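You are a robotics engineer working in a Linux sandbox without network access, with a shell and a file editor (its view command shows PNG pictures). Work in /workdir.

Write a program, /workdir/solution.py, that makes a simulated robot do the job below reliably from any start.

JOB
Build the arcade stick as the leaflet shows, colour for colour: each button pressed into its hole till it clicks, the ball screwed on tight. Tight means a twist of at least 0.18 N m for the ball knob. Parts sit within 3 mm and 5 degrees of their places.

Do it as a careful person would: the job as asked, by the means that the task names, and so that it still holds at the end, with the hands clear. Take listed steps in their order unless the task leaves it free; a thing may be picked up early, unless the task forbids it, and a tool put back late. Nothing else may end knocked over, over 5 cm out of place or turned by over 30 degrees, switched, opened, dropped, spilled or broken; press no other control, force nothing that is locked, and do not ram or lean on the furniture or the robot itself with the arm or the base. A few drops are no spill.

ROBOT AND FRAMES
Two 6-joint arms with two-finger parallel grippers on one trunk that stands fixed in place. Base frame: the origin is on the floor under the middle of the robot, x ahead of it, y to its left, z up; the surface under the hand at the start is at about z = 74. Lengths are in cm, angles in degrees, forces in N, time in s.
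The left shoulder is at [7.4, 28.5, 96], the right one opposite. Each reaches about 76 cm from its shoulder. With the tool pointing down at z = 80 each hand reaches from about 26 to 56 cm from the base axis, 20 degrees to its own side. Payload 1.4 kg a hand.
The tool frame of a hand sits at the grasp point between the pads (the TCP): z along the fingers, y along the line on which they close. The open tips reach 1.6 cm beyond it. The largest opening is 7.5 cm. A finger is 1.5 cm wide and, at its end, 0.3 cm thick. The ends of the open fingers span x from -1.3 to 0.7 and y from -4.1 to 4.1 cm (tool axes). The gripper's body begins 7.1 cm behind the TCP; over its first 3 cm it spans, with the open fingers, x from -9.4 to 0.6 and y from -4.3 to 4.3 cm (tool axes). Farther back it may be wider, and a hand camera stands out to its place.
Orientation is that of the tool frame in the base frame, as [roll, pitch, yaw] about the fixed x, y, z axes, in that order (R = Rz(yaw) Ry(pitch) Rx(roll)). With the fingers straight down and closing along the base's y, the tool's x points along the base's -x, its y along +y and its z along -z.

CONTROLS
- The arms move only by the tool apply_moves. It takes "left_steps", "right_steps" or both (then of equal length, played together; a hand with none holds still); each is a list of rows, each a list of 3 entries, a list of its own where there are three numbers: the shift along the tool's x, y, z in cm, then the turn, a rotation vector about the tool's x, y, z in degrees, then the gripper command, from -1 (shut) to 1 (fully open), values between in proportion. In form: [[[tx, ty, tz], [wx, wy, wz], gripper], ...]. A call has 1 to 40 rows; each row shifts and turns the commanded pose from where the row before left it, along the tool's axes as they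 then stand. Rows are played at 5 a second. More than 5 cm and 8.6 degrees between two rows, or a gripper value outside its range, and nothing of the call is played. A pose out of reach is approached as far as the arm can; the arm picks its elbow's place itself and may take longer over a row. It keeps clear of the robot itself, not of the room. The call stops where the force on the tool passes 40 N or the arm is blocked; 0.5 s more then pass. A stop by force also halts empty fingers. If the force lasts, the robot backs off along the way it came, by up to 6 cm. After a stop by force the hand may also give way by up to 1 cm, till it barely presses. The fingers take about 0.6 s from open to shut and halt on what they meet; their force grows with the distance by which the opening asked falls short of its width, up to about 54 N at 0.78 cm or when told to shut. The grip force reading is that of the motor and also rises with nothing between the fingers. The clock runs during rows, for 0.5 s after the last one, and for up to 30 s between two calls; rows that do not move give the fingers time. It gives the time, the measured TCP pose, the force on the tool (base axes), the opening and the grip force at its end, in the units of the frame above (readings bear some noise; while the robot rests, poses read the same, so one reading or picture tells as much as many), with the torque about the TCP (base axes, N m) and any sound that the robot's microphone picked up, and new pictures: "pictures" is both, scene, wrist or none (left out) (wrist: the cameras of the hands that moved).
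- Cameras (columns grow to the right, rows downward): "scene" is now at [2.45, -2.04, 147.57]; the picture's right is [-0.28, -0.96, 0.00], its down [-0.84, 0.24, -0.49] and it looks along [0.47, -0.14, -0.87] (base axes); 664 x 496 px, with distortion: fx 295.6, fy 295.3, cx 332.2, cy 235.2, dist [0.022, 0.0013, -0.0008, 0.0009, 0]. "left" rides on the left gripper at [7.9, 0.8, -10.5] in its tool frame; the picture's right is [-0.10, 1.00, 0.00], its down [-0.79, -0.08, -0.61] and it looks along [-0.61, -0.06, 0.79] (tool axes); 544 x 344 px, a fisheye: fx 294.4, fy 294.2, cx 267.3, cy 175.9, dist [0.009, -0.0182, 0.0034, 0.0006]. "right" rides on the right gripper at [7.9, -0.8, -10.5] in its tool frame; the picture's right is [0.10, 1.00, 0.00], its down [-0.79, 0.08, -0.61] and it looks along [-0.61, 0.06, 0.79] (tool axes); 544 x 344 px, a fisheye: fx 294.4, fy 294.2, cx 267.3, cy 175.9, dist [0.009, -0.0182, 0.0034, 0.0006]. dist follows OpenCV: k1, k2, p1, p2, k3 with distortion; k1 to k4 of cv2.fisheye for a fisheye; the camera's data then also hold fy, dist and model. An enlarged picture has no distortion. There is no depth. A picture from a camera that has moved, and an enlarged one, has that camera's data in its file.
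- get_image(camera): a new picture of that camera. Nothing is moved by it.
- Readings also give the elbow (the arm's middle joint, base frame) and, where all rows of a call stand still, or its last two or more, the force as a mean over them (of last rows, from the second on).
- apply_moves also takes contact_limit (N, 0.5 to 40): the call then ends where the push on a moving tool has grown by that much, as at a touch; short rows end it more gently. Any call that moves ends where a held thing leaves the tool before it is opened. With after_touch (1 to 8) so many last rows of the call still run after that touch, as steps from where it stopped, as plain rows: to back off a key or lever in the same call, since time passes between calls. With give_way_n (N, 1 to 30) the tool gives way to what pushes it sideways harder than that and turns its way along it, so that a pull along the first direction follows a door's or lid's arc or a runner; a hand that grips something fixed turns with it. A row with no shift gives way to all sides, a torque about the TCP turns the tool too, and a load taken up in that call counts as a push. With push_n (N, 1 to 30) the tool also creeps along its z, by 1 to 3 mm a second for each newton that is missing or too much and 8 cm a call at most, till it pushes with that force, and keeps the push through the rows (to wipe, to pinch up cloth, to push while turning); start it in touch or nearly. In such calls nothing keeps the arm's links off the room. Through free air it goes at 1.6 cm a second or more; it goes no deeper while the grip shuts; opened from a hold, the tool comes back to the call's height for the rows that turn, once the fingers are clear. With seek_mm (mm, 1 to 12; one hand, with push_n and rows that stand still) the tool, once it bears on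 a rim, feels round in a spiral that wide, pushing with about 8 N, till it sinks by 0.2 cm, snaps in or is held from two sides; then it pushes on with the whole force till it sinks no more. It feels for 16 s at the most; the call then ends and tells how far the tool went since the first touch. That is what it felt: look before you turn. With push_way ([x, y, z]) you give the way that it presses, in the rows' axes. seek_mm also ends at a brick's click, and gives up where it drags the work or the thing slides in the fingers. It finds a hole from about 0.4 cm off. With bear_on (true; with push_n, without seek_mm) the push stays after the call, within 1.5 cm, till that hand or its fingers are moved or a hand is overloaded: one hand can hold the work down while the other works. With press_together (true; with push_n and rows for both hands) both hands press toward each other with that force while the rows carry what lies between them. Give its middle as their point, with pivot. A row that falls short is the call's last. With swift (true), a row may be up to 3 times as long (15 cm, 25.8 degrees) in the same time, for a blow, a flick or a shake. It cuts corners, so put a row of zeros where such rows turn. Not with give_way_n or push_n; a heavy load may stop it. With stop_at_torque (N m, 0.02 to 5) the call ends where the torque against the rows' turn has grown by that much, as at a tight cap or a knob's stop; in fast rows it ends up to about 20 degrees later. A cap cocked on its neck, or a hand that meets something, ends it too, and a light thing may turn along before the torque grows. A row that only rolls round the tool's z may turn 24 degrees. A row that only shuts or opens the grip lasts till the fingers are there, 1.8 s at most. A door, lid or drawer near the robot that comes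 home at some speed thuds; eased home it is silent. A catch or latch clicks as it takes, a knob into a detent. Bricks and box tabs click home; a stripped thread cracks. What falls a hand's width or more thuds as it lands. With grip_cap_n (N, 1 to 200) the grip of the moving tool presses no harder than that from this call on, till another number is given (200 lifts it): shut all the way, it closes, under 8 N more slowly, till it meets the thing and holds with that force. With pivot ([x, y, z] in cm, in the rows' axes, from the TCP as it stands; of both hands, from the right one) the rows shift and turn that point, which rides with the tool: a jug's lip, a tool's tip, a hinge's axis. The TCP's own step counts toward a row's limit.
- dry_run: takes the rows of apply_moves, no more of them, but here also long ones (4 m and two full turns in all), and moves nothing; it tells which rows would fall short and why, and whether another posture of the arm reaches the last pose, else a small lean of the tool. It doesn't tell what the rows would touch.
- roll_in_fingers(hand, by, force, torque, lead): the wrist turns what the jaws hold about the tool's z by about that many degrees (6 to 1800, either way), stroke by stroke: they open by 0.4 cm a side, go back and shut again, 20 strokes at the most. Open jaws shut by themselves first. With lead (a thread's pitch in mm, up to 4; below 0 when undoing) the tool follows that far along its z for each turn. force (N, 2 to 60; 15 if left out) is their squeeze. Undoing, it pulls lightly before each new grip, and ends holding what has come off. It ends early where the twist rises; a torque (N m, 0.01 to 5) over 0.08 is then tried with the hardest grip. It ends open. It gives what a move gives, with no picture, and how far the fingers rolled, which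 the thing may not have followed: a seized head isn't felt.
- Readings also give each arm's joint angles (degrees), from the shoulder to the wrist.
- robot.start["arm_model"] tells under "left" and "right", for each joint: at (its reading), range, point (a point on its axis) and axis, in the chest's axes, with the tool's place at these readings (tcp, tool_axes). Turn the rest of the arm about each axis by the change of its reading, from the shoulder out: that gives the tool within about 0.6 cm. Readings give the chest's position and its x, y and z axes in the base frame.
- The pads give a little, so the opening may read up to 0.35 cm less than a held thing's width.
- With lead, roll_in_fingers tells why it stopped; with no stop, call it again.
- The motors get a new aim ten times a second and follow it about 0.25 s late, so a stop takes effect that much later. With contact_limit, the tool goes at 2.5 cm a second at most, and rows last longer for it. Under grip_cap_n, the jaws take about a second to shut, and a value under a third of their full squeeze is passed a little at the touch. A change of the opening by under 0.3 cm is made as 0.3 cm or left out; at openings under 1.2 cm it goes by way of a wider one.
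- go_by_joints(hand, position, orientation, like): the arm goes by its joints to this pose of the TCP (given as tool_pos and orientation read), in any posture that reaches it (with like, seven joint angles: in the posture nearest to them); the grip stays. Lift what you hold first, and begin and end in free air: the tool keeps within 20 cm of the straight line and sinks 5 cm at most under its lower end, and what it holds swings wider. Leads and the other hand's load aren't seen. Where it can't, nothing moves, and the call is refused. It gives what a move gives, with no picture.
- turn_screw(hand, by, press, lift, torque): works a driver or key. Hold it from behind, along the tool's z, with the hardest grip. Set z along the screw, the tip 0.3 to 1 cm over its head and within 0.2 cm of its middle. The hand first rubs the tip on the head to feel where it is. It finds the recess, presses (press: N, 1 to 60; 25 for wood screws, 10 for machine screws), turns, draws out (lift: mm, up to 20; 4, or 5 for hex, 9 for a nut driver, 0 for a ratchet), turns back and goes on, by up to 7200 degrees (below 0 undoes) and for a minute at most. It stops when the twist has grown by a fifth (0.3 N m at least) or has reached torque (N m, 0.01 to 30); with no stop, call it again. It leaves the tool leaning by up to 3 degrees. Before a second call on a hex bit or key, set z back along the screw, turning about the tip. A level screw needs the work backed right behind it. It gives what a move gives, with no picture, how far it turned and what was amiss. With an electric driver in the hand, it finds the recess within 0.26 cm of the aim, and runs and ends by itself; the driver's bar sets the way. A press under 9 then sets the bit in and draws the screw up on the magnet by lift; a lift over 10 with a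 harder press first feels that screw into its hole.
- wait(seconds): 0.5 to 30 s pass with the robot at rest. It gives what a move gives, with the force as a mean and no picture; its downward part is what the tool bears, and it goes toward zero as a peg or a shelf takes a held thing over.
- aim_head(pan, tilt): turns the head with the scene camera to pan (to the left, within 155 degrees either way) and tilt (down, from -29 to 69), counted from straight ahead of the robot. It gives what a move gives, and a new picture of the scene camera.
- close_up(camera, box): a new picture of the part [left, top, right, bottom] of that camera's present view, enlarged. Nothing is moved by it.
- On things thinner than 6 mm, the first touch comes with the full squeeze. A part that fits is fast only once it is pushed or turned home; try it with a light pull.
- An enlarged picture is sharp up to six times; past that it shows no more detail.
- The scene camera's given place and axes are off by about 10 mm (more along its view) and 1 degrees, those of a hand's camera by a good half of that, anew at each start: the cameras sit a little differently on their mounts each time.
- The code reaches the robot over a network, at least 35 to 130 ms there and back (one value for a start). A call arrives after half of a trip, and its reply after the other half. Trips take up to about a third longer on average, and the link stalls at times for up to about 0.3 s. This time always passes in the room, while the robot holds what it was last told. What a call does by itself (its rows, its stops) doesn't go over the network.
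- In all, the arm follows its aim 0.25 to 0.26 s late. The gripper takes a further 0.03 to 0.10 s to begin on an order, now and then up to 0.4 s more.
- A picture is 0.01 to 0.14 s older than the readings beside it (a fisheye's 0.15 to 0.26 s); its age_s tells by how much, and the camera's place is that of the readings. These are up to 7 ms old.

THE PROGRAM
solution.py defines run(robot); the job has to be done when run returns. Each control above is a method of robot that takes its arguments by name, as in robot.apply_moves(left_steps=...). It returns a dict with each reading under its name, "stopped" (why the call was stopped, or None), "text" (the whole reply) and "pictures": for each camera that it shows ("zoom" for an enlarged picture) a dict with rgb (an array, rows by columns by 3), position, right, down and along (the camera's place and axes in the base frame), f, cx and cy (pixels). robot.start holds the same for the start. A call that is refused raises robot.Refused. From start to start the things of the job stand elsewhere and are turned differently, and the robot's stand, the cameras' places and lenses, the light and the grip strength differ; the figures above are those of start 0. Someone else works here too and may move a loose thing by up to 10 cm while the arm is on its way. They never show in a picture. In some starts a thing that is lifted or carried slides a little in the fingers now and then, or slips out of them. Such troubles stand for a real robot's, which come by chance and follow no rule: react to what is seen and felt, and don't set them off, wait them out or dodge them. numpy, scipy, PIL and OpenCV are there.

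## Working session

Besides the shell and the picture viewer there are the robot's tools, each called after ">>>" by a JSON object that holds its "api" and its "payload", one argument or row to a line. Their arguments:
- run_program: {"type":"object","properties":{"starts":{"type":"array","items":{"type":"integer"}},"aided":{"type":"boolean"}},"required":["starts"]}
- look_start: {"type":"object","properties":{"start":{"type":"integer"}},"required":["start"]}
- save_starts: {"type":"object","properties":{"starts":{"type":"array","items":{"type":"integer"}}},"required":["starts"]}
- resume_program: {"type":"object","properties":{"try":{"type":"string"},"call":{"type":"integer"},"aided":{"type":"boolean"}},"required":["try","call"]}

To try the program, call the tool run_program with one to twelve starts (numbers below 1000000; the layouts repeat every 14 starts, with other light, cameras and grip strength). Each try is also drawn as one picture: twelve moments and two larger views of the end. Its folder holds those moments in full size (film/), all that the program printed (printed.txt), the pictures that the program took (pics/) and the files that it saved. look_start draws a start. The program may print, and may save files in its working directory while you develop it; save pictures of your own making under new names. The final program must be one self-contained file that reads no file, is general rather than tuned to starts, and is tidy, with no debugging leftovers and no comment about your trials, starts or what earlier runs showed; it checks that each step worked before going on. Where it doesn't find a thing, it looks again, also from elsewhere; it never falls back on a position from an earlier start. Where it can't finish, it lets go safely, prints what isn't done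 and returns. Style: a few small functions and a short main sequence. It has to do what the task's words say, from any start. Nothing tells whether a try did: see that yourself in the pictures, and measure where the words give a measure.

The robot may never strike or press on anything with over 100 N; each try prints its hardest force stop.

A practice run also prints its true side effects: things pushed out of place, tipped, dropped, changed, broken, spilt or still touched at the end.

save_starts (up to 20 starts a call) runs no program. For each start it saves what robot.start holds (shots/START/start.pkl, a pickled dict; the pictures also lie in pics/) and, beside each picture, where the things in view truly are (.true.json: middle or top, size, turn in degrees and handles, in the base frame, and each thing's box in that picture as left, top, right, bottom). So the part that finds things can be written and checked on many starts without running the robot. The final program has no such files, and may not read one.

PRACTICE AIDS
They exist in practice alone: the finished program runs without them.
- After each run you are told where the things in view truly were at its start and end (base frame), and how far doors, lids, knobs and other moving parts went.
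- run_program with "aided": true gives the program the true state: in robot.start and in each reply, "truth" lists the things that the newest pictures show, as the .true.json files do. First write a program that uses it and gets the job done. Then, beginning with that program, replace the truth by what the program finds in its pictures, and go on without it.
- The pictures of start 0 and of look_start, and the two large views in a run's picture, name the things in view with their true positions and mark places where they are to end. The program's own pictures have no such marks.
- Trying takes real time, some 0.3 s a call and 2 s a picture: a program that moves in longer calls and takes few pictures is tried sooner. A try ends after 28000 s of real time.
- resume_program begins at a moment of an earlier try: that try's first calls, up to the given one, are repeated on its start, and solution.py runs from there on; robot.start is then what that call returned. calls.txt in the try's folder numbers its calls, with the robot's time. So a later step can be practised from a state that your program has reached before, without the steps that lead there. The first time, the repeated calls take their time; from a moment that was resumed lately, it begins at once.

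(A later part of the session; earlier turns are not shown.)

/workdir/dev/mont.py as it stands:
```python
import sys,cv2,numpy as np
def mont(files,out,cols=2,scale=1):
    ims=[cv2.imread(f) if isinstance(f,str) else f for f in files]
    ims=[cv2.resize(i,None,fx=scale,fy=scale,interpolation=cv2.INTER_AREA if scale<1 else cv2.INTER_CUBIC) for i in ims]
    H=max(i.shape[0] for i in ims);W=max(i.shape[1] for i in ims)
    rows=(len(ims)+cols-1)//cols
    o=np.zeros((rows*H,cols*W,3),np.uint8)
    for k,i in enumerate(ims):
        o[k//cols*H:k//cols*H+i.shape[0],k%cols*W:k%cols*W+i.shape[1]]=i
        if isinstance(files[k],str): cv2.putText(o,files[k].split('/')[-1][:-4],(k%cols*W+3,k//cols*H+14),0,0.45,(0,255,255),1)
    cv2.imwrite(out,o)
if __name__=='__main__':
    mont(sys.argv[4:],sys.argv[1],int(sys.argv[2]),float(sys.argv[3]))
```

```bash
cd /workdir/dev; cat m3_arm.py m4_shape.py
```

```text
# ---------------------------------------------------------------- arms

JOINT_AXES = np.array([(0, 0, 1), (0, 1, 0), (0, 1, 0), (0, 1, 0), (1, 0, 0), (0, 0, -1.0)])
JOINT_POINTS = np.array([(0, 0, 0), (2, 0, 0), (2, 0, 26.4), (26.5, 0, 32.4), (26.5, 0, 25), (26.5, 0, 25.0)])
JOINT_ZERO = np.array([0, 0, 90, 90, 0, 0.0])
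JOINT_LOW = np.array([-120, -60, 24, -84, -80, -114.0])
JOINT_HIGH = np.array([120, 112, 168, 84, 80, 114.0])
FLANGE = pose((22.1, 0, 8.37), np.diag([-1.0, 1.0, -1.0]))
UPPER_ARM, FOREARM, ELBOW_BEND = 26.4, np.hypot(24.5, 6), np.arctan2(6, 24.5)
DEAD_BAND = np.array([0.08, 0.3, 0.25, 0.18, 0.15, 0.12])
STIFFNESS = np.array([80, 80, 80, 10, 10, 10.0])
MODEL_DOUBT = np.r_[1, 1, 1, 5, 3, 4, [2.5] * 3, [0.7] * 3, [0.4] * 3, [0.5] * 3]
OPEN = 7.5


def forward(q):
    """The tool's pose, from the shoulder, for these joint angles."""
    T = np.eye(4)
    for R, point in zip(turn(JOINT_AXES * (q - JOINT_ZERO)[:, None]), JOINT_POINTS):
        T = T @ pose(point - R @ point, R)
    return T @ FLANGE


def backward(T):
    """The joint angles for poses of the tool; the arm is stretched where they lie too far."""
    def dot(a, b):
        return (a * b).sum(-1)

    x, y, z, p = np.moveaxis(T[..., :3, :], -1, 0)
    wrist = p - 4.4 * x - 16.63 * z
    out = unit(wrist * [1, 1, 0])
    normal = np.cross(UP, out)
    down = unit(z - dot(z, normal)[..., None] * normal)
    r, h = dot(wrist - 7.4 * down, out) - 2, (wrist - 7.4 * down) @ UP
    bend = np.arccos(np.clip((r * r + h * h - UPPER_ARM ** 2 - FOREARM ** 2) / (2 * UPPER_ARM * FOREARM), -1, 1))
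    shoulder = np.arctan2(r, h) - np.arctan2(FOREARM * np.sin(bend), UPPER_ARM + FOREARM * np.cos(bend))
    elbow = bend + ELBOW_BEND
    pitch = np.pi - shoulder - elbow - np.arctan2(dot(down, out), down @ -UP)
    unrolled = np.cross(normal, down)
    return np.degrees(np.stack([np.arctan2(out[..., 1], out[..., 0]), shoulder, elbow, pitch,
                                np.arcsin(np.clip(dot(z, normal), -1, 1)),
                                np.arctan2(dot(unrolled, -y), dot(unrolled, x))], -1))


def wind_up(q, force, torque=(0, 0, 0)):
    """By how much the joints' aims must lead them to exert this force and torque at the TCP."""
    T = forward(q)
    motions = [to_vector(inv(T) @ forward(q + 0.1 * step)) for step in np.eye(6)] / np.radians(0.1)
    load = np.r_[np.array(force) @ T[:3, :3] / 100, np.radians(np.array(torque) @ T[:3, :3])]
    return np.degrees(motions @ load / STIFFNESS)


def leeway(q):
    """How far the joints are from their limits."""
    return np.minimum(q - JOINT_LOW, JOINT_HIGH - q).min(-1)


class Arm:
    """One arm, with a model of how its true pose differs from its readings."""

    def __init__(self, robot, side):
        self.robot, self.side = robot, side
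        self.shoulder = pose((6, 30 if side == "left" else -30, 96))
        self.lens = robot.start["pictures"][side]
        self.read(robot.start)
        self.sent = self.q.copy()
        self.way, self.sag = np.zeros(6), np.zeros(6)
        self.grip, self.swaying = 1.0, False
        self.stated_mount = inv(self.shoulder @ self.reading) @ camera_pose(self.lens)
        self.mount = self.stated_mount
        self.base, self.errors, self.sightings = np.eye(4), np.zeros(18), []
        self.offset = np.eye(4)  # what the latest picture showed to be amiss in the model

    def read(self, reply):
        self.reply = reply
        R = Rotation.from_euler("xyz", reply[self.side + "_orientation"], degrees=True).as_matrix()
        self.reading = inv(self.shoulder) @ pose(reply[self.side + "_tool_pos"], R)
        self.q = backward(self.reading)
        self.width = reply[self.side + "_gripper_width"]

    def camera_at(self, q, errors):
        """Errors: joint offsets, the shoulder's place, the camera's place on the hand."""
        return self.base @ to_pose(errors[6:12]) @ forward(q + errors[:6]) @ self.stated_mount @ to_pose(errors[12:])

    @property
    def camera(self):
        return self.offset @ self.camera_at(self.q, self.errors)

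    @property
    def tool(self):
        return self.camera @ inv(self.mount)

    def joints(self, T):
        """The joint readings that put the fingers at these poses."""
        before = inv(self.offset @ self.base @ to_pose(self.errors[6:12]))
        after = self.mount @ inv(self.stated_mount @ to_pose(self.errors[12:]))
        return backward(before @ T @ after) - self.errors[:6]

    def learn(self, view):
        """Takes in where a view truly was and refits the model."""
        self.sightings.append((self.q, view.T))

        def misses(x):
            gaps = [to_vector(inv(T) @ self.camera_at(q, x * MODEL_DOUBT)) for q, T in self.sightings]
            return np.r_[np.ravel(np.array(gaps) / np.repeat([0.08, 0.15], 3)), x]

        self.errors = least_squares(misses, self.errors / MODEL_DOUBT, max_nfev=15).x * MODEL_DOUBT

    def look(self, point, half_angle):
        self.rest()
        view = enlarge(self.robot, self.side, self.lens, apply(inv(self.camera), point), half_angle)
        view.T = self.camera
        return view

    def play(self, path, **options):
        """Sends the joints through these angles, one row each."""
        for first in range(0, len(path), 40):
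            poses = [forward(q) for q in [self.sent, *path[first:first + 40]]]
            steps = [to_vector(inv(a) @ b) for a, b in zip(poses, poses[1:])]
            rows = [[s[:3].tolist(), s[3:].tolist(), self.grip] for s in steps]
            self.read(self.robot.apply_moves(**{self.side + "_steps": rows}, **options))
            self.sent, self.swaying = path[first:first + 40][-1], True
            if self.reply["stopped"] or "out of reach" in self.reply["text"]:
                self.sent = self.q.copy()
                return False
        return True

    def follow(self, path, pace=3.0, **options):
        """Moves through these joint angles, leading each joint by its dead band."""
        before, dense = self.q, [self.q]
        for q in path:
            step = to_vector(inv(forward(dense[-1])) @ forward(q))
            count = max(np.linalg.norm(step[:3]) / pace, np.linalg.norm(step[3:]) / 6, abs(q - dense[-1]).max() / 8)
            dense += list(np.linspace(dense[-1], q, int(count) + 2)[1:])
        lead, sent = self.sent - self.q, []
        for a, b in zip(dense, dense[1:]):
            way = np.where(abs(b - a) > 0.02, np.sign(b - a), self.way)
            lead = np.where(way != self.way, self.sag + way * DEAD_BAND, lead)
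            self.way = way
            sent.append(b + lead)
        done = self.play(sent, **options)
        moved = (self.q - before) * self.way > 0.15
        if done:
            self.sag = np.where(moved, np.clip(self.sent - self.q - self.way * DEAD_BAND, -1, 1), self.sag)
        return done

    def move(self, *poses, **options):
        """Moves the fingers through these poses in straight lines."""
        start, path = self.tool, []
        for T in poses:
            shift, spin = T[:3, 3] - start[:3, 3], to_vector(inv(start) @ T)[3:]
            count = int(max(np.linalg.norm(shift) / 2.5, np.linalg.norm(spin) / 5.5)) + 1
            path += [self.joints(shifted(start, shift * k) @ pose(R=turn(spin * k))) for k in np.arange(1, count + 1) / count]
            start = T
        return self.follow(path, **options)

    def settle(self, T, tolerance=0.06):
        """Moves the fingers to a pose in free air and corrects what the soft joints leave."""
        self.move(T)
        for _ in range(4):
            if np.linalg.norm(self.tool[:3, 3] - T[:3, 3]) > tolerance:
                self.follow([self.q + 0.7 * (self.joints(T) - self.q)])

    def rest(self):
        """Lets the arm come to rest if it has moved since it last did."""
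        if self.swaying:
            self.play([self.sent] * 2)
        self.swaying = False

    def park(self):
        side = 1 if self.side == "left" else -1
        self.offset = np.eye(4)
        self.follow([backward(tool_pose(np.array([19.0, 14 * side, 4]), 0, 0))])

    def set_grip(self, width, **options):
        self.grip = float(np.clip(2 * width / OPEN - 1, -1, 1))
        self.play([self.sent], **options)


# ---------------------------------------------------------------- parts in pictures

class Shape:
    """A turned part. Its profile runs counter-clockwise, as (radius, height above its foot)."""

    def __init__(self, name, profile, lying=None):
        corners = np.array(profile, float)
        self.name, self.lying = name, lying
        self.radius, self.height = corners.max(0)
        fine = np.vstack([np.linspace(a, b, int(np.linalg.norm(b - a) / 0.12) + 2)[:-1]
                          for a, b in zip(corners, np.roll(corners, -1, 0))])
        along = unit(np.roll(fine, -1, 0) - fine)
        around = np.array([level(a) for a in range(0, 360, 4)])
        self.skin = fine[:, None, :1] * around + fine[:, None, 1:] * UP
        self.normals = along[:, None, 1:] * around - along[:, None, :1] * UP
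        before = np.roll(along, 1, 0)
        self.creases = ((before[:, 0] * along[:, 1] - before[:, 1] * along[:, 0] > 0.4) & (fine[:, 0] > 0.05))[:, None]
        self.tangents = np.cross(UP, around) + 0 * self.skin
        solid = cv2.fillPoly(np.zeros((500, 500), np.uint8), [np.int32(corners * 100 + 20)], 1)
        solid[:, :20] = solid[:, 20:21]
        self.solid = cv2.erode(solid, np.ones((3, 3)))

    def hidden(self, points, eye):
        path = points[:, None] + np.arange(0.04, 4, 0.06)[:, None] * unit(eye - points)[:, None]
        cells = np.clip(np.array([path[..., 2], np.hypot(path[..., 0], path[..., 1])]) * 100 + 20.5, 0, 499)
        return self.solid[tuple(cells.astype(int))].any(1)

    def outline(self, eye):
        """The points where the surface turns away from the eye or has a crease, and their normals."""
        facing = (self.normals * (eye - self.skin)).sum(2, keepdims=True)
        points, normals = [], []
        for axis in (0, 1):
            other = np.roll(facing, 1, axis)
            edge = (facing * other < 0)[..., 0] & (np.hypot(self.skin[..., 0], self.skin[..., 1]) > 0.05)
            share = abs(facing) / (abs(facing) + abs(other) + 1e-9)
            points.append((self.skin + axis * share * (np.roll(self.skin, 1, 1) - self.skin))[edge])
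            normals.append((self.normals + share * (np.roll(self.normals, 1, axis) - self.normals))[edge])
        crease = self.creases & (np.minimum(facing, np.roll(facing, 1, 0))[..., 0] > 0.12 * np.linalg.norm(eye))
        points.append(self.skin[crease])
        normals.append(np.cross(self.tangents[crease], eye - self.skin[crease]))
        points, normals = np.vstack(points), unit(np.vstack(normals))
        seen = ~self.hidden(points, eye)
        return points[seen], normals[seen]

    def face(self, eye):
        """Points spread over the side that the eye sees."""
        squarely = (self.normals * unit(eye - self.skin)).sum(2) > 0.25
        points = self.skin[squarely & (np.hypot(self.skin[..., 0], self.skin[..., 1]) > 0.4)]
        points = points[::len(points) // 150 + 1]
        return points[~self.hidden(points, eye)]

    def resting(self, spot, heading=None):
        """The pose with its middle over a spot of a surface: standing, or lying toward a heading."""
        if heading is None:
            return pose(spot)
        tilt, height = self.lying
        R = turn(UP * heading) @ turn([0, tilt, 0])
        return pose(spot + UP * height - R[:, 2] * self.height / 2, R)


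BUTTON = Shape("button", [(0, 0), (1.26, 0), (1.457, 0.24), (1.457, 2.0), (1.65, 2.0), (1.65, 2.22), (1.518, 2.36),
                          (1.29, 2.36), (1.29, 2.2), (1.23, 2.2)]
               + [(1.23 * k, 3.0 - 0.32 * k * k) for k in np.linspace(1, 0, 7)], lying=(83.5, 1.6))
SLEEVE = Shape("sleeve", [(0.48, 0), (0.69, 0), (0.69, 2.6), (0.48, 2.6)], lying=(90, 0.69))
WASHER = Shape("washer", [(0.74, 0), (1.9, 0), (1.9, 0.2), (0.74, 0.2)])
BALL = Shape("ball", [(0, 0)] + [(1.75 * np.sin(a), 1.58 - 1.75 * np.cos(a)) for a in np.linspace(0.445, np.pi, 40)])


class Fingertips:
    """The outer edges of the fingers' ends, in the tool's frame."""
    height = 0.0

    def __init__(self, width):
        width += 0.21 * (width > 0.5)  # the pads stand proud of the fingers
        edge = np.array([(0.455 - 0.18 * z, z) for z in np.arange(0, 1.41, 0.05)]
                        + [(0.19, 1.45), (0.176, 1.5), (0.148, 1.56), (0.12, 1.605), (0.08, 1.63)])
        self.points = np.vstack([np.insert(edge * [side, 1] + [side * width / 2, 0], 0, 0.55, 1) for side in (-1, 1)])
        self.along = np.vstack([np.insert(np.gradient(edge, axis=0) * [side, 1], 0, 0, 1) for side in (-1, 1)])

    def outline(self, eye):
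        return self.points, unit(np.cross(self.along, eye - self.points))


HUES = {"red": (-25, 11), "orange": (11, 33), "yellow": (33, 70), "green": (85, 165), "blue": (200, 250)}


def tinted(rgb, colour):
    """Which of these pixels have the colour."""
    hsv = cv2.cvtColor(np.float32(rgb).reshape(1, -1, 3), cv2.COLOR_RGB2HSV).reshape(rgb.shape)
    hue, strength, light = np.moveaxis(hsv, -1, 0)
    if colour == "white":
        return (strength < 0.3) & (light > 40)
    low, high = HUES[colour]
    return ((hue - low) % 360 < high - low) & (strength > (0.52 if colour == "blue" else 0.36)) & (light > 22)


def colour_share(view, shape, T, colour):
    uv = view.pixel(apply(T, shape.face(apply(inv(T), view.T[:3, 3]))))
    return (tinted(sample(view.rgb, uv), colour) & view.inside(uv)).mean()


def trace(view, shape, T):
    """The outline of a part at pose T: its points, their pixels and the way across it there."""
    camera = inv(T) @ view.T
    points, normals = shape.outline(camera[:3, 3])
    return points, view.pixel(points, camera), unit((normals @ camera[:3, :3])[:, :2])


def edge_field(rgb, sigma):
    """The direction of the picture's edges, as the cosine and sine of twice their angle."""
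    dy, dx = np.gradient(blur(rgb, max(1.0, sigma / 3)), axis=(0, 1))
    xx, yy, xy = (dx * dx).sum(2), (dy * dy).sum(2), (dx * dy).sum(2)
    return blur(np.dstack([xx - yy, 2 * xy]) / (xx + yy + 12)[..., None], sigma)


def search(view, shape, poses, span, depths=(0,), colour=None):
    """Slides each pose across the line of sight, by up to `span`; gives the likeliest ones first."""
    sight = poses[0][:3, 3] - view.T[:3, 3]
    side = unit(np.cross(sight, view.T[:3, 1]))
    steps = np.arange(-span, span + 0.01, 0.1)
    shifts = np.array(list(itertools.product(steps, steps, depths))) @ [side, unit(np.cross(sight, side)), unit(sight)]
    field = edge_field(view.rgb, 0.05 * view.f / np.linalg.norm(sight))
    tint = np.float32(tinted(view.rgb, colour)) if colour else None
    found = []
    for T in poses:
        points, _, across = (a[::2] for a in trace(view, shape, T))
        doubled = np.c_[across[:, 0] ** 2 - across[:, 1] ** 2, 2 * across[:, 0] * across[:, 1]]
        uv = view.pixel(apply(T, points) + shifts[:, None])
        score = ((sample(field, uv) * doubled).sum(2) * view.inside(uv)).mean(1)
        if colour:
            face = apply(T, shape.face(apply(inv(T), view.T[:3, 3]))[::4])
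            score += 0.3 * sample(tint, view.pixel(face + shifts[:, None])).mean(1)
        found.append((score.max(), shifted(T, shifts[score.argmax()])))
    return [T for _, T in sorted(found, key=lambda pair: -pair[0])]


def find_edges(image, uv, across, reach):
    """Looks `reach` pixels to either side of each pixel for the strongest step of colour."""
    steps = np.arange(-reach - 1.5, reach + 1.6, 0.5)
    line = sample(image, uv[:, None] + steps[:, None] * across[:, None])
    slope, steps = np.linalg.norm(line[:, 4:] - line[:, :-4], axis=2), steps[2:-2]
    peak = (slope[:, 1:-1] >= slope[:, 2:]) & (slope[:, 1:-1] >= slope[:, :-2])
    best = (peak * slope[:, 1:-1] * (1 - 0.6 * (steps[1:-1] / (reach + 0.1)) ** 2)).argmax(1) + 1
    low, top, high = (slope[np.arange(len(uv)), best + k] for k in (-1, 0, 1))
    offset = steps[best] + 0.25 * np.clip((high - low) / (2 * top - low - high + 1e-6), -1, 1)
    return uv + offset[:, None] * across, peak.any(1) & (top > 7)


def fit_part(view, shape, T, doubt):
    """Moves a part's pose till its outline fits; also tells what share of the outline does."""
    image, middle = blur(view.rgb, 0.8), pose(UP * shape.height / 2)
    per_cm = view.f / np.linalg.norm(T[:3, 3] - view.T[:3, 3])
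    x, doubt = np.zeros(6), np.array(doubt, float)

    def moved(x):
        return pose(x[:3] * doubt[:3]) @ T @ middle @ pose(R=turn(T[:3, :3].T @ (x[3:] * doubt[3:]))) @ inv(middle)

    for reach in np.maximum(per_cm * np.array([0.12, 0.09, 0.06, 0.04]), 2).round():
        points, uv, across = trace(view, shape, moved(x))
        found, good = find_edges(image, uv, across, reach)
        good &= view.inside(uv)

        def misses(x):
            return ((view.pixel(apply(moved(x), points)) - found) * across).sum(1)[good]

        x = least_squares(lambda x: np.r_[soft(misses(x) / (0.15 * reach + 0.1)), x], x, max_nfev=10).x
    return moved(x), (abs(misses(x)) < 0.8).sum() / len(points)
```

```bash
cd /workdir/dev; cat m5_scene.py m6_plan.py m7_hand.py
```

```text
# ---------------------------------------------------------------- the head's camera

BUTTON_COLOURS = ("red", "yellow", "green", "white")
SHAPES = {"blue": (BALL, SLEEVE), "orange": (WASHER,), **{colour: (BUTTON,) for colour in BUTTON_COLOURS}}
BOARD_MIDDLE, BOARD_HALF = np.array([-0.8, 0.0]), np.array([16.0, 27.5])


class Part:
    def __init__(self, shape, colour, T):
        self.shape, self.colour, self.T = shape, colour, T

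    def __str__(self):
        return f"{self.colour} {self.shape.name}"

    @property
    def middle(self):
        return apply(self.T, UP * self.shape.height / 2)

    @property
    def upright(self):
        """Whether it stands the way up in which it is fitted; sleeve and washer have two such ways."""
        rise = self.T[2, 2]
        return (abs(rise) if self.shape in (SLEEVE, WASHER) else rise) > 0.9


def floor_z(point):
    """The height of what lies under a point: the case, the board or the table."""
    if (abs(point[:2]) < CASE_HALF).all():
        return 0.0
    return BOARD_Z if (abs(point[:2] - BOARD_MIDDLE) < BOARD_HALF + 0.5).all() else TABLE_Z


def grounded(view, uv, height):
    """Where the thing at this pixel is, if it is that high above what it rests on."""
    for z in (0.0, BOARD_Z, TABLE_Z):
        point = view.on_plane(uv, z + height)
        if floor_z(point) >= z:
            return point


def grid(xs, ys, step):
    return np.stack(np.meshgrid(np.arange(*xs, step), np.arange(*ys, step), 0.0, indexing="ij"), -1)[:, :, 0]


def best_match(image, templates):
    """The score, the index and the corner of the template (with its mask) that matches best."""
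    found = []
    for index, (template, mask) in enumerate(templates):
        match = np.nan_to_num(cv2.matchTemplate(image, template, cv2.TM_CCOEFF_NORMED, mask=np.uint8(mask)), posinf=0)
        found.append((match.max(), index, np.unravel_index(match.argmax(), match.shape)))
    return max(found)


class Head:
    """The scene camera. It is used while the arms are parked."""

    def __init__(self, robot):
        self.robot = robot
        for pan, tilt in ((0, 50), (-20, 45), (20, 45), (0, 60)):
            self.lens = robot.aim_head(pan=pan, tilt=tilt)["pictures"]["scene"]
            self.to_case = inv(self.guess_case(View(self.lens)))
            view = self.look(np.zeros(3), 11)
            swing_to_panel(view, 2.25)
            if fit_panel(view, (3, 3)) > 400:
                self.to_case = view.T @ inv(camera_pose(self.lens))
                return
        raise Trouble("the case was not found")

    @staticmethod
    def guess_case(view):
        """About where the case is, in the base frame."""
        table, window = grid((25, 100), (-55, 55), 0.3) + UP * (74 - TABLE_Z), grid((-15, 15), (-15, 15), 0.3)
        turns = turn(np.outer(np.arange(-45, 46, 3), UP))
        panels = [panel_colours(window @ R) for R in turns]
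        _, index, corner = best_match(sample(view.rgb, view.pixel(table)), [(blur(c, 0.8), m) for c, m in panels])
        return pose(table[corner] - window[0, 0], turns[index])

    def look(self, point, half_angle):
        T = self.to_case @ camera_pose(self.lens)
        view = enlarge(self.robot, "scene", self.lens, apply(inv(T), point), half_angle)
        view.T = T
        return view

    def read_leaflet(self):
        """The buttons' colours, hole by hole, from the drawing that shows the stick from above."""
        window, scales = grid((-4.5, 4.5), (-6, 6), 0.07), np.arange(0.3, 0.41, 0.015)
        drawings = []
        for scale in scales:
            points = window / scale
            disc = np.linalg.norm(points[..., None, :] - HOLES, axis=-1).min(-1) < 1.5
            paper = (abs(points[..., :2]) > CASE_HALF + [0.4, 0]).any(-1)
            drawings.append((np.float32(disc | paper), (abs(points[..., :2]) < CASE_HALF + [2, 0.8]).all(-1)))
        sheet = np.array([(0.3, 0, 0.92), (0, 1, 0), (0, 0, 0)]) * [[1.1], [1], [1]]
        for half_angle in (12, 18, 28):
            middle = np.array([24.5, -13.0, -2.5])
            view = self.look(middle, half_angle)
            flat = sample(view.rgb, view.pixel(middle + grid((-half_angle, half_angle), (-1.5 * half_angle, 1.5 * half_angle), 0.07) @ sheet))
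            score, index, corner = best_match(flat.max(2), drawings)
            spots = np.int32(corner + (HOLES * scales[index] - window[0, 0])[:, :2] / 0.07)
            shares = np.array([[tinted(flat[r - 3:r + 4, c - 3:c + 4], colour).mean() for colour in BUTTON_COLOURS]
                               for r, c in spots])
            if score > 0.6 and (shares.max(1) > 0.7).all():
                return [BUTTON_COLOURS[k] for k in shares.argmax(1)]
        raise Trouble("the leaflet could not be read")

    def survey(self):
        """The colour and rough place of every blob on the table that could be a part."""
        view, step = self.look(np.array([-18.0, 0, TABLE_Z]), 34), 0.15
        uv = view.pixel(grid((-48, 16), (-52, 52), step) + UP * (TABLE_Z + 2))
        rgb, blobs = blur(sample(view.rgb, uv), 0.7), []
        around = cv2.medianBlur(np.uint8(rgb.mean(2)), 81)
        for colour in SHAPES:
            mask = tinted(rgb, colour) & view.inside(uv)
            if colour in ("white", "orange"):
                mask &= (rgb.min(2) if colour == "white" else rgb.max(2)) > np.minimum(1.3 * around, 240)
            disc = cv2.getStructuringElement(cv2.MORPH_ELLIPSE, (9, 9) if colour == "white" else (4, 4))
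            mask = np.float32(cv2.morphologyEx(np.uint8(mask), cv2.MORPH_OPEN, disc))
            density = blur(mask, 1.0 / step)
            peaks = (density > 0.22) & (density == cv2.dilate(density, np.ones((25, 25)))) & (blur(mask, 2.5 / step) < 0.5)
            blobs += [(colour, grounded(view, pixel, 1.8)) for pixel in uv[peaks]]
        return blobs

    def inspect(self, shape, colour, point):
        """The part near this point, seen from close up, or None."""
        view = self.look(point, 9)
        spot = np.r_[point[:2], floor_z(point)]
        poses = [shape.resting(spot)] + [shape.resting(spot, a) for a in range(0, 360, 15) if shape.lying]
        fits = [fit_part(view, shape, T, (0.2, 0.2, 0.2, 0.2, 0.2, 8)) for T in search(view, shape, poses, 1.2, colour=colour)[:4]]
        T, share = max(fits, key=lambda fit: fit[1])
        self.last=(view,fits)
        if share < 0.5 or colour_share(view, shape, T, colour) < 0.4:
            return None
        part = Part(shape, colour, T)
        height = shape.height / 2 if part.upright or not shape.lying else shape.lying[1]
        height += 0.8 * (shape is WASHER)
        return Part(shape, colour, shifted(T, grounded(view, view.pixel(part.middle), height) - part.middle))
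# ---------------------------------------------------------------- planning

# Per part: the height at which it is held, how far beyond the TCP that is, and the opening on the way to it.
HOLDS = {BUTTON: (2.1, 0.9, 5.0), SLEEVE: (1.9, 1.0, 3.2), WASHER: (0.1, 1.15, 5.4), BALL: (1.58, 0.6, 5.2)}
SPINS, LEANS = np.arange(-180, 180, 7.5), np.arange(-72, 109, 4)
GRASPS = np.array([[tool_pose(np.zeros(3), spin, lean) for spin in SPINS] for lean in LEANS])


def hand_spheres(width):
    """The hand as spheres (x, y, z, radius) in the tool's frame."""
    spheres = [(8.6, 0, -11.4, 1.5), (5, 0, -12.5, 1.5), (-4.4, 0, -16.6, 5)]
    spheres += [(x, y, -8.6, 1.5) for x in (-7.9, -4.4, -0.9) for y in (-3.3, 0, 3.3)]
    for z, far, thick in ((1.6, -0.6, 0.25), (0.5, -1.3, 0.4), (-1.2, -2.4, 0.7), (-3, -4, 1.5), (-5, -6, 2.2)):
        spheres += [(x, side * (width / 2 + y), z, 0) for x in (far, 0.6) for y in (0, thick) for side in (-1, 1)]
    return np.array(spheres)


def clearance(points, others):
    """How far these points are from the fixed things and from other parts, given by their middles."""
    def box(middle, half, top):
        gaps = np.concatenate([abs(points[..., :2] - middle) - half, points[..., 2:] - top], -1)
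        return np.linalg.norm(np.maximum(gaps, 0), axis=-1) + np.minimum(gaps.max(-1), 0)

    gaps = [points[..., 2] - TABLE_Z, 20 - points[..., 0], box(0, CASE_HALF, 0),
            box(BOARD_MIDDLE, BOARD_HALF, BOARD_Z), box(STICK[:2], 0.5, 3.5)]
    for middle in others:
        gaps.append(np.maximum(np.linalg.norm(points[..., :2] - middle[:2], axis=-1) - 1.75, points[..., 2] - middle[2] - 1.5))
    return np.min(gaps, 0)


def grasp_costs(arm, shape, T, width, others):
    """For a part at pose T: the tool's poses by lean and spin, and how awkward each of them is."""
    height, depth, _ = HOLDS[shape]
    tools = T @ pose(UP * height) @ GRASPS @ pose(-UP * depth)
    q = arm.joints(tools)
    slack = np.minimum(leeway(q), leeway(arm.joints(shifted(tools, 4 * UP))))
    usable, spheres = slack > 2, hand_spheres(width)
    points = spheres[:, :3] @ tools[usable][:, :3, :3].transpose(0, 2, 1) + tools[usable][:, None, :3, 3]
    gap = (clearance(points, others) - spheres[:, 3]).min(-1)
    costs = np.full(slack.shape, np.inf)
    costs[usable] = (np.where(gap > 0.1, 0.3 / np.maximum(gap, 0.1), np.inf) + 5 / slack[usable]
                     + (q[usable][:, 4] / 70) ** 2 + (q[usable][:, 5] / 110) ** 2)
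    return tools, costs


# ---------------------------------------------------------------- using a hand's camera

def calibrate(arm):
    """Learns from pictures of the panel where the hand's camera truly is."""
    toward = heading_of(-arm.base[:3, 3])
    for swing, lean, distance in ((0, 25, 30), (-35, 25, 26), (0, 15, 42), (35, 25, 26), (30, 45, 20),
                                  (0, 45, 17), (-30, 45, 20), (0, 40, 42)):
        T = tool_pose(np.zeros(3), toward + swing, lean)
        sight = turn(UP * (toward + swing)) @ turn([0, 70 - lean, 0])[:, 0]
        poses = [shifted(T, -d * sight - (T @ arm.mount)[:3, 3]) for d in range(distance, 60)]
        reachable = [q for q in arm.joints(np.array(poses)) if leeway(q) > 3]
        if reachable:
            arm.follow(reachable[:1])
            view = arm.look(np.zeros(3), 32 if distance < 40 else 22)
            swing_to_panel(view, 12 if len(arm.sightings) < 1 else 5.25)
            n=fit_panel(view);say('cal',arm.side,n,to_vector(inv(arm.camera)@view.T))
            if n > 300:
                arm.learn(view)
    if len(arm.sightings) < 4:
        raise Trouble(f"the {arm.side} hand's camera did not find the case")


def find_fingers(arm):
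    """Learns where the fingertips are in the camera's view, with the table behind them."""
    for heading in (0, 20, -20):
        arm.follow([backward(tool_pose(np.array([26.0, 0, -4]), heading, 0))])
        T = np.eye(4)
        for width, span, depths in ((0, 1.5, (0,)), (6, 0, np.arange(-2, 2, 0.1))):
            arm.set_grip(width)
            view = arm.look(apply(arm.tool, UP * 1.2), 17)
            view.T, tips = arm.mount, Fingertips(arm.width)
            T, share = fit_part(view, tips, search(view, tips, [T], span, depths)[0], (0.2, 0.2, 0.2, 0.3, 0.3, 0.3))
        say('tips',share,to_vector(T))
        if share > 0.7:
            arm.mount = inv(T) @ arm.mount
            return
    raise Trouble(f"the {arm.side} fingertips were not seen")


def see(view, part, span, depth=0.5, doubt=2.0):
    """The part's pose as this view shows it, or None."""
    T = search(view, part.shape, [part.T], span, (-depth, 0, depth), part.colour)[0]
    T, share = fit_part(view, part.shape, T, (0.4, 0.4, 0.4) + (doubt,) * 3)
    cs=colour_share(view, part.shape, T, part.colour)
    say('  see',part,round(share,2),round(cs,2),T[:3,3]-part.T[:3,3],T[:3,2]);keep('see',view,P=T,shape=part.shape.name)
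    return T if share > 0.4 and cs > 0.3 else None


def find_panel(arm, point):
    """Corrects the arm's pose by the panel's marks about a point; gives the view."""
    view = arm.look(point, 32)
    believed = view.T
    slide_to_panel(view, 1.2)
    n=fit_panel(view, (0.4, 1.0), (8, 5, 3, 2.5));say('  panel',n,apply(view.T@inv(believed),point)-point,to_vector(view.T@inv(believed))[3:])
    if n > 80:
        arm.offset = view.T @ inv(believed) @ arm.offset
    else:
        view.T = believed
    return view
```

```bash
cd /workdir/dev; cat dbg.py ex.py e10.py; cat kv.py; ls ../runs | tail -20
```

```text
import pickle
np.set_printoptions(precision=2,suppress=True,linewidth=200)
LOG=[]
_f=None
def say(*a):
    global _f
    if _f is None: _f=open('dbg.txt','w')
    print(*a,file=_f,flush=True)
def keep(tag,view=None,**kw):
    if view is not None:
        kw.update(rgb=view.rgb.astype(np.uint8),f=view.f,centre=view.centre,T=view.T.copy())
    LOG.append(tag)
    pickle.dump(dict(tag=tag,**kw),open(f'k{len(LOG):03d}_{tag}.pkl','wb'))
def notes(r): return [l for l in r['text'].split('\n') if not l.startswith(('left_','right_','left joints','right joints','chest','head','t:'))]
def truth(r,name,C): return [(np.array(t['centre'])-C,t.get('tilt'),t.get('yaw')) for t in r.get('truth',[]) if name in t['name']]
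class Spy:
    def __init__(s,r): s.r=r;s.start=r.start;s.Refused=r.Refused;s.n=0;s.keys=set()
    def __getattr__(s,name):
        def f(**kw):
            r=getattr(s.r,name)(**kw);s.n+=1
            if name!='close_up':
                n=[l for l in notes(r) if not l.startswith('stops so far')]
                if n and name not in('get_image','aim_head'): say('   !!',s.n,name,n)
            k=set(r)-s.keys
            if k and s.n>3: say('   keys',k)
            s.keys|=k
            return r
        return f
def start(robot,sides=('left','right')):
    arms={s:Arm(robot,s) for s in ('left','right')}
    for a in arms.values(): a.park()
    head=Head(robot)
    case=inv(head.to_case);case=pose(case[:3,3],turn(UP*heading_of(case[:3,0])))
    for a in arms.values(): a.base=inv(case)@a.shoulder
    for s in sides:
        calibrate(arms[s]);find_fingers(arms[s]);arms[s].park()
    return arms,head
def state(a,tag=''):
    say('   ',tag,'tool',a.tool[:3,3],'dq',a.sent-a.q,'F',a.reply[a.side+'_force'],'w',a.width,a.reply[a.side+"_grasp_force"])

DATA=[]
def log(a): DATA.append((a.side,a.q,a.sent,a.reply[a.side+'_force'],a.reply[a.side+'_wrist_torque']))
def plan(a,part,seat,blobs):
    others=[q for _,q in blobs if np.linalg.norm(q-part.middle)>1.5]
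    t1,c1=grasp_costs(a,part.shape,part.T,HOLDS[part.shape][2],others);t2,c2=grasp_costs(a,part.shape,pose(seat),2*part.shape.radius+.8,[])
    i=np.argmin(c1.min(1)+c2.min(1)+(LEANS/60)**2)
    say('lean',LEANS[i],SPINS[c1[i].argmin()],SPINS[c2[i].argmin()],c1[i].min(),c2[i].min())
    return t1[i,c1[i].argmin()],t2[i,c2[i].argmin()]
def pick(a,part,G):
    a.set_grip(HOLDS[part.shape][2]);a.follow([a.joints(shifted(G,UP*12))])
    for h,span in ((4,2),(0,.4)):
        a.settle(shifted(G,UP*h),.15 if h else .06)
        v=a.look(part.middle,17);T=see(v,part,span)
        if T is None: a.move(shifted(G,UP*12));a.park();return None
        a.offset=pose(part.middle-apply(T,UP*part.shape.height/2))@a.offset
    a.settle(G);a.set_grip(0,grip_cap_n=25);state(a,'grip')
    hold=inv(G)@part.T
    a.move(shifted(G,UP*12));a.offset=np.eye(4)
    return hold
def align(a,part,hold,H,spot):
    def tool_for(z):
        now=H@hold;R=Rotation.align_vectors([UP],[now[:3,2]])[0].as_matrix()
        return pose(spot+UP*z,R@now[:3,:3])@inv(hold)
    a.follow([a.joints(tool_for(6))])
    a.settle(tool_for(2.5));v=find_panel(a,spot)
    part.T=a.tool@hold;v=a.look(part.middle,12);T=see(v,part,.6,doubt=5 if part.shape is not BALL else .1);hold=inv(a.tool)@T
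    a.settle(tool_for(.6));v=find_panel(a,spot)
    a.settle(tool_for(.4),.04)
    return hold,tool_for
def true(a,name,C):
    say('   true',[t for t in truth(a.robot.get_image(camera=a.side),name,C) if t[0][2]>-3])
def fetch(a,head,shape,colours,seat,ok=lambda p:True):
    for i in range(3):
        blobs=head.survey()
        for c,p in sorted(blobs,key=lambda b:np.linalg.norm(b[1]-a.base[:3,3])):
            if c in colours and ok(p) and p[2]<0:
                part=head.inspect(shape,c,p)
                if part and part.upright: break
        part.T=pose(part.T[:3,3]);G,H=plan(a,part,seat,blobs);hold=pick(a,part,G)
        if hold is not None: return part,hold,H
def run(robot):
    C=np.array([t for t in robot.start['truth'] if 'case' in t['name']][0]['centre'],float);C[2]=80
    arms,head=start(robot)
    a=arms['right']
    spot=HOLES[2];part,hold,H=fetch(a,head,BUTTON,BUTTON_COLOURS,spot-UP*.9,lambda p:p[1]>-15);c=part.colour;hold,tool_for=align(a,part,hold,H,spot)
    a.move(tool_for(-.9));state(a,'in');a.set_grip(4.1);state(a,'open');a.move(shifted(a.tool,UP*3));a.set_grip(0,grip_cap_n=200)
    v=find_panel(a,spot);T=see(v,Part(BUTTON,c,pose(spot-UP*2)),.3);true(a,'button',C)
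    P=pose(spot+UP*1.0,H[:3,:3])@pose([-.45,0,-1.6])
    a.settle(shifted(P,UP*.4));q=a.joints(P)
    for f in (2,4,6,8,10,12,15,18,21,24,28):
        a.play([q+wind_up(q,-f*UP)]*3);state(a,f'f{f}');log(a);say('     tip',apply(a.tool,[.45,0,1.6])-spot)
        if 'click' in a.reply['text']: keep('click',find_panel(a,spot));break
    a.play(list(np.linspace(a.sent,q,6)[1:]));a.move(shifted(P,UP*3));v=find_panel(a,spot);T=see(v,Part(BUTTON,c,pose(spot-UP*2)),.3);true(a,'button',C)
    a.move(shifted(a.tool,UP*5));a.park()
    a=arms['left']
    for shape,colour,top,low in ((SLEEVE,'blue',3.5,1.2),(WASHER,'orange',3.5,.9)):
        spot=STICK+UP*top;part,hold,H=fetch(a,head,shape,(colour,),STICK+UP*low,lambda p:p[1]>-10);hold,tool_for=align(a,part,hold,H,spot)
        for z in np.arange(-.3,low-top-.1,-.45):
            a.move(tool_for(z));state(a,f'z{z:.1f}');say('   foot',(a.tool@hold)[:3,3]-STICK)
        keep('in',a.look(STICK+UP*2,16));true(a,shape.name,C)
        a.set_grip(2*shape.radius+1);state(a,'open');a.move(shifted(a.tool,UP*3));keep('released',a.look(STICK+UP*2,16));true(a,shape.name,C)
        a.move(shifted(a.tool,UP*5));a.park()
    keep('data',data=DATA)
import sys,pickle,glob,cv2,numpy as np
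from mont import mont
def loadk(f): return pickle.load(open(f,'rb'))
if __name__=='__main__':
    ims=[]
    for f in sys.argv[4:]:
        d=loadk(f)
        if 'rgb' not in d: continue
        im=np.ascontiguousarray(d['rgb'][::-1,::-1,::-1] if d['rgb'].shape[0]==544 else d['rgb'][:,:,::-1])
        cv2.putText(im,f.split('/')[-1][:-4],(3,20),0,0.7,(0,255,255),2);ims.append(im)
    mont(ims,sys.argv[1],int(sys.argv[2]),float(sys.argv[3]))
004_start4
005_start11
005_start4
005_start5
006_start4
007_start4
008_start0
008_start11
008_start12
008_start13
008_start2
008_start3
008_start4
008_start6
008_start8
008_start9
009_start4
010_start11
011_start11
012_start11
```

View /workdir/start0/pics/000_scene.png

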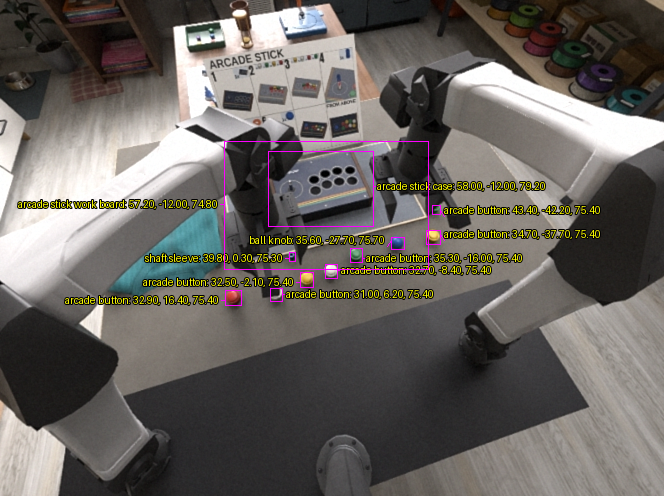

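```bash
cd /workdir; ls runs/012_start11 runs/011_start11| head -80; cat runs/011_start11/dbg.txt | tail -50; cat runs/011_start11/printed.txt | tail -20; cat shots/11/pics/*scene*.true.json | head -c 3000
```

```text
runs/011_start11:
calls.txt
dbg.txt
film
film.png
k001_see.pkl
k002_see.pkl
k003_see.pkl
k004_see.pkl
pics
printed.txt
solution.py

runs/012_start11:
calls.txt
dbg.txt
film
film.png
k001_see.pkl
k002_see.pkl
k003_see.pkl
k004_see.pkl
pics
printed.txt
solution.py
cal left 547 [ 0.84 -0.48 -0.68  0.55 -0.45  0.24]
cal left 545 [-0.15 -0.33 -0.04  0.05 -0.33 -0.36]
cal left 493 [-0.22 -0.05  0.02  0.11 -0.1   0.09]
cal left 515 [ 0.04 -0.05  0.07 -0.01  0.05  0.12]
cal left 560 [-0.08  0.11 -0.11 -0.17  0.12  0.06]
tips 0.17647058823529413 [-0.11 -1.58 -0.2  -0.54  0.16  0.  ]
tips 1.0 [-0.35 -0.07  0.22  0.23  0.05  0.16]
cal right 558 [ 0.59  0.04  1.12  0.17 -0.47 -3.97]
cal right 567 [-0.3   0.13  0.16  0.49 -0.03 -0.01]
cal right 528 [ 0.08  0.02  0.19  0.02  0.03 -0.07]
cal right 506 [ 0.04 -0.02  0.12  0.14  0.09  0.07]
cal right 473 [-0.16 -0.03 -0.05  0.15  0.03 -0.02]
cal right 535 [-0.02 -0.02  0.1   0.05  0.01 -0.11]
cal right 564 [ 0.08  0.17 -0.09 -0.27  0.06 -0.12]
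tips 1.0 [ 0.29 -0.06 -0.56 -0.59 -0.01  0.15]
lean 32 22.5 22.5 0.4297023328493689 1.240285585454522
  see red button 0.81 0.89 [-0.2   0.06 -0.05] [-0.  0.  1.]
  see red button 0.75 0.74 [ 0.01  0.04 -0.04] [ 0. -0.  1.]
    grip tool [-21.34 -12.73  -3.17] dq [ 0.08 -0.3   0.24 -0.13 -0.22  0.16] F [0.6, 0.3, 0.4] w 3.21 21.2 []
  panel 376 [-0.04  0.2  -0.05] [0.01 0.11 0.04]
  see red button 0.64 0.82 [-0.04 -0.01  0.09] [ 0. -0.  1.]
  panel 364 [-0.01  0.05  0.  ] [ 0.04 -0.    0.09]
    in tool [ 2.36 -6.55  2.15] dq [-0.13  0.81  0.37 -0.37  0.03  0.05] F [1.8, 0.6, 2.0] w 3.21 21.0 []
    open tool [ 2.33 -6.6   1.98] dq [-0.03  0.73  0.15 -0.18 -0.22  0.14] F [-2.4, -1.0, 1.5] w 4.11 0.1 []
  panel 378 [-0.02 -0.06 -0.07] [-0.1   0.06 -0.08]
  see red button 0.62 0.66 [-0.05 -0.01  0.04] [-0.01 -0.    1.  ]
   true [(array([ 2.8, -6.5, -0.7]), 0, 131.0)]
    f2 tool [ 2.   -6.79  2.42] dq [ 0.01  0.78  0.47  0.09 -0.2  -0.04] F [-2.4, -0.4, 2.1] w 0.0 32.1 []
     tip [-0.39 -0.12  0.81]
    f4 tool [ 1.96 -6.81  2.33] dq [-0.01  1.43  1.12  0.91 -0.24  0.  ] F [-5.8, -1.5, 2.3] w 0.0 32.2 []
     tip [-0.44 -0.15  0.72]
    f6 tool [ 1.94 -6.84  2.28] dq [ 0.02  2.19  1.63  1.87 -0.35 -0.01] F [-3.9, -0.9, 5.2] w 0.0 31.9 []
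     tip [-0.46 -0.18  0.67]
    f8 tool [ 1.91 -6.81  2.22] dq [-0.04  2.89  2.22  2.8  -0.37 -0.01] F [-0.7, -0.2, 6.9] w 0.0 31.8 []
     tip [-0.49 -0.15  0.61]
    f10 tool [ 1.89 -6.84  2.14] dq [-0.06  3.74  2.45  4.04 -0.36 -0.05] F [-0.2, -0.6, 9.6] w 0.0 32.2 []
     tip [-0.51 -0.17  0.53]
    f12 tool [ 1.88 -6.87  2.09] dq [-0.04  4.59  2.75  5.22 -0.47 -0.06] F [3.0, 0.9, 11.1] w 0.0 32.4 []
     tip [-0.52 -0.2   0.48]
    f15 tool [ 1.78 -6.89  1.97] dq [-0.07  5.81  3.26  6.78 -0.55 -0.05] F [2.1, 0.1, 15.0] w 0.0 31.9 []
     tip [-0.63 -0.23  0.36]
    f18 tool [ 1.71 -6.97  1.84] dq [-0.02  6.76  4.32  7.85 -0.74 -0.05] F [1.3, 0.4, 17.3] w 0.0 32.7 []
     tip [-0.71 -0.31  0.23]
    f21 tool [ 2.23 -6.65  2.49] dq [0. 0. 0. 0. 0. 0.] F [1.0, 0.0, 1.5] w 0.0 31.2 ['stops so far: 1', 'stopped in row 3 (right hand): the arm was blocked (hand on something outside); the commanded pose is now the measured one']
     tip [-0.14  0.02  0.89]
Traceback (most recent call last):
  File "solution.py", line 926, in run
    a.play([q+wind_up(q,-f*UP)]*3);state(a,f'f{f}');log(a);say('     tip',apply(a.tool,[.45,0,1.6])-spot)
    ~~~~~~^^^^^^^^^^^^^^^^^^^^^^^^
  File "solution.py", line 381, in play
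    self.read(self.robot.apply_moves(**{self.side + "_steps": rows}, **options))
              ~~~~~~~~~~~~~~~~~~~~~~^^^^^^^^^^^^^^^^^^^^^^^^^^^^^^^^^^^^^^^^^^^
Refused: row 1 steps farther than a row can; nothing moved
{"time_s": 0.0, "things": [{"name": "arcade stick case", "centre": [58.0, -2.0, 79.2], "size": [27.0, 18.2, 8.6], "yaw": -90.0, "tilt": 0, "foot_top_z": [74.9, 83.5], "box": [261, 170, 356, 234]}, {"name": "shaft sleeve", "centre": [40.0, 3.2, 75.3], "size": [1.4, 1.3, 2.6], "yaw": 107.0, "tilt": 0, "foot_top_z": [74.0, 76.6], "box": [292, 253, 298, 263]}, {"name": "dust washer", "centre": [51.2, 22.0, 75.8], "size": [3.8, 3.6, 0.2], "yaw": -90.0, "tilt": 0, "foot_top_z": [75.7, 75.9], "box": [226, 232, 235, 237]}, {"name": "arcade button", "centre": [37.1, -14.6, 75.4], "size": [3.3, 3.3, 2.8], "yaw": 130.0, "tilt": 0, "foot_top_z": [74.0, 76.8], "box": [354, 253, 365, 266]}, {"name": "arcade button", "centre": [41.7, 22.6, 76.3], "size": [3.3, 3.3, 2.8], "yaw": -2.0, "tilt": 0, "foot_top_z": [74.9, 77.7]}, {"name": "arcade button", "centre": [34.1, 15.9, 75.4], "size": [3.3, 3.3, 2.8], "yaw": -65.0, "tilt": 0, "foot_top_z": [74.0, 76.8], "box": [241, 276, 256, 290]}, {"name": "arcade button", "centre": [44.0, 7.5, 76.3], "size": [3.3, 3.3, 2.8], "yaw": -90.0, "tilt": 0, "foot_top_z": [74.9, 77.7], "box": [272, 239, 285, 253]}, {"name": "arcade button", "centre": [39.0, -29.6, 75.6], "size": [3.3, 3.3, 2.8], "yaw": 20.0, "tilt": 84, "foot_top_z": [73.8, 77.4], "box": [404, 241, 417, 254]}, {"name": "arcade button", "centre": [33.9, 6.0, 75.4], "size": [3.3, 3.3, 2.8], "yaw": -158.0, "tilt": 0, "foot_top_z": [74.0, 76.8], "box": [280, 273, 292, 286]}, {"name": "arcade button", "centre": [32.9, -4.1, 75.4], "size": [3.3, 3.3, 2.8], "yaw": 171.0, "tilt": 0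, "foot_top_z": [74.0, 76.8], "box": [318, 272, 331, 285]}, {"name": "arcade button", "centre": [34.7, -32.4, 75.4], "size": [3.3, 3.3, 2.8], "yaw": 40.0, "tilt": 0, "foot_top_z": [74.0, 76.8], "box": [418, 253, 432, 266]}, {"name": "ball knob", "centre": [56.4, -28.7, 76.6], "size": [3.5, 3.5, 3.3], "yaw": 39.0, "tilt": 0, "foot_top_z": [74.9, 78.2]}, {"name": "arcade stick work board", "centre": [57.2, -2.0, 74.8], "size": [55.0, 32.0, 1.7], "yaw": -90.0, "tilt": 0, "foot_top_z": [74.0, 75.7], "box": [226, 167, 407, 264]}]}
```

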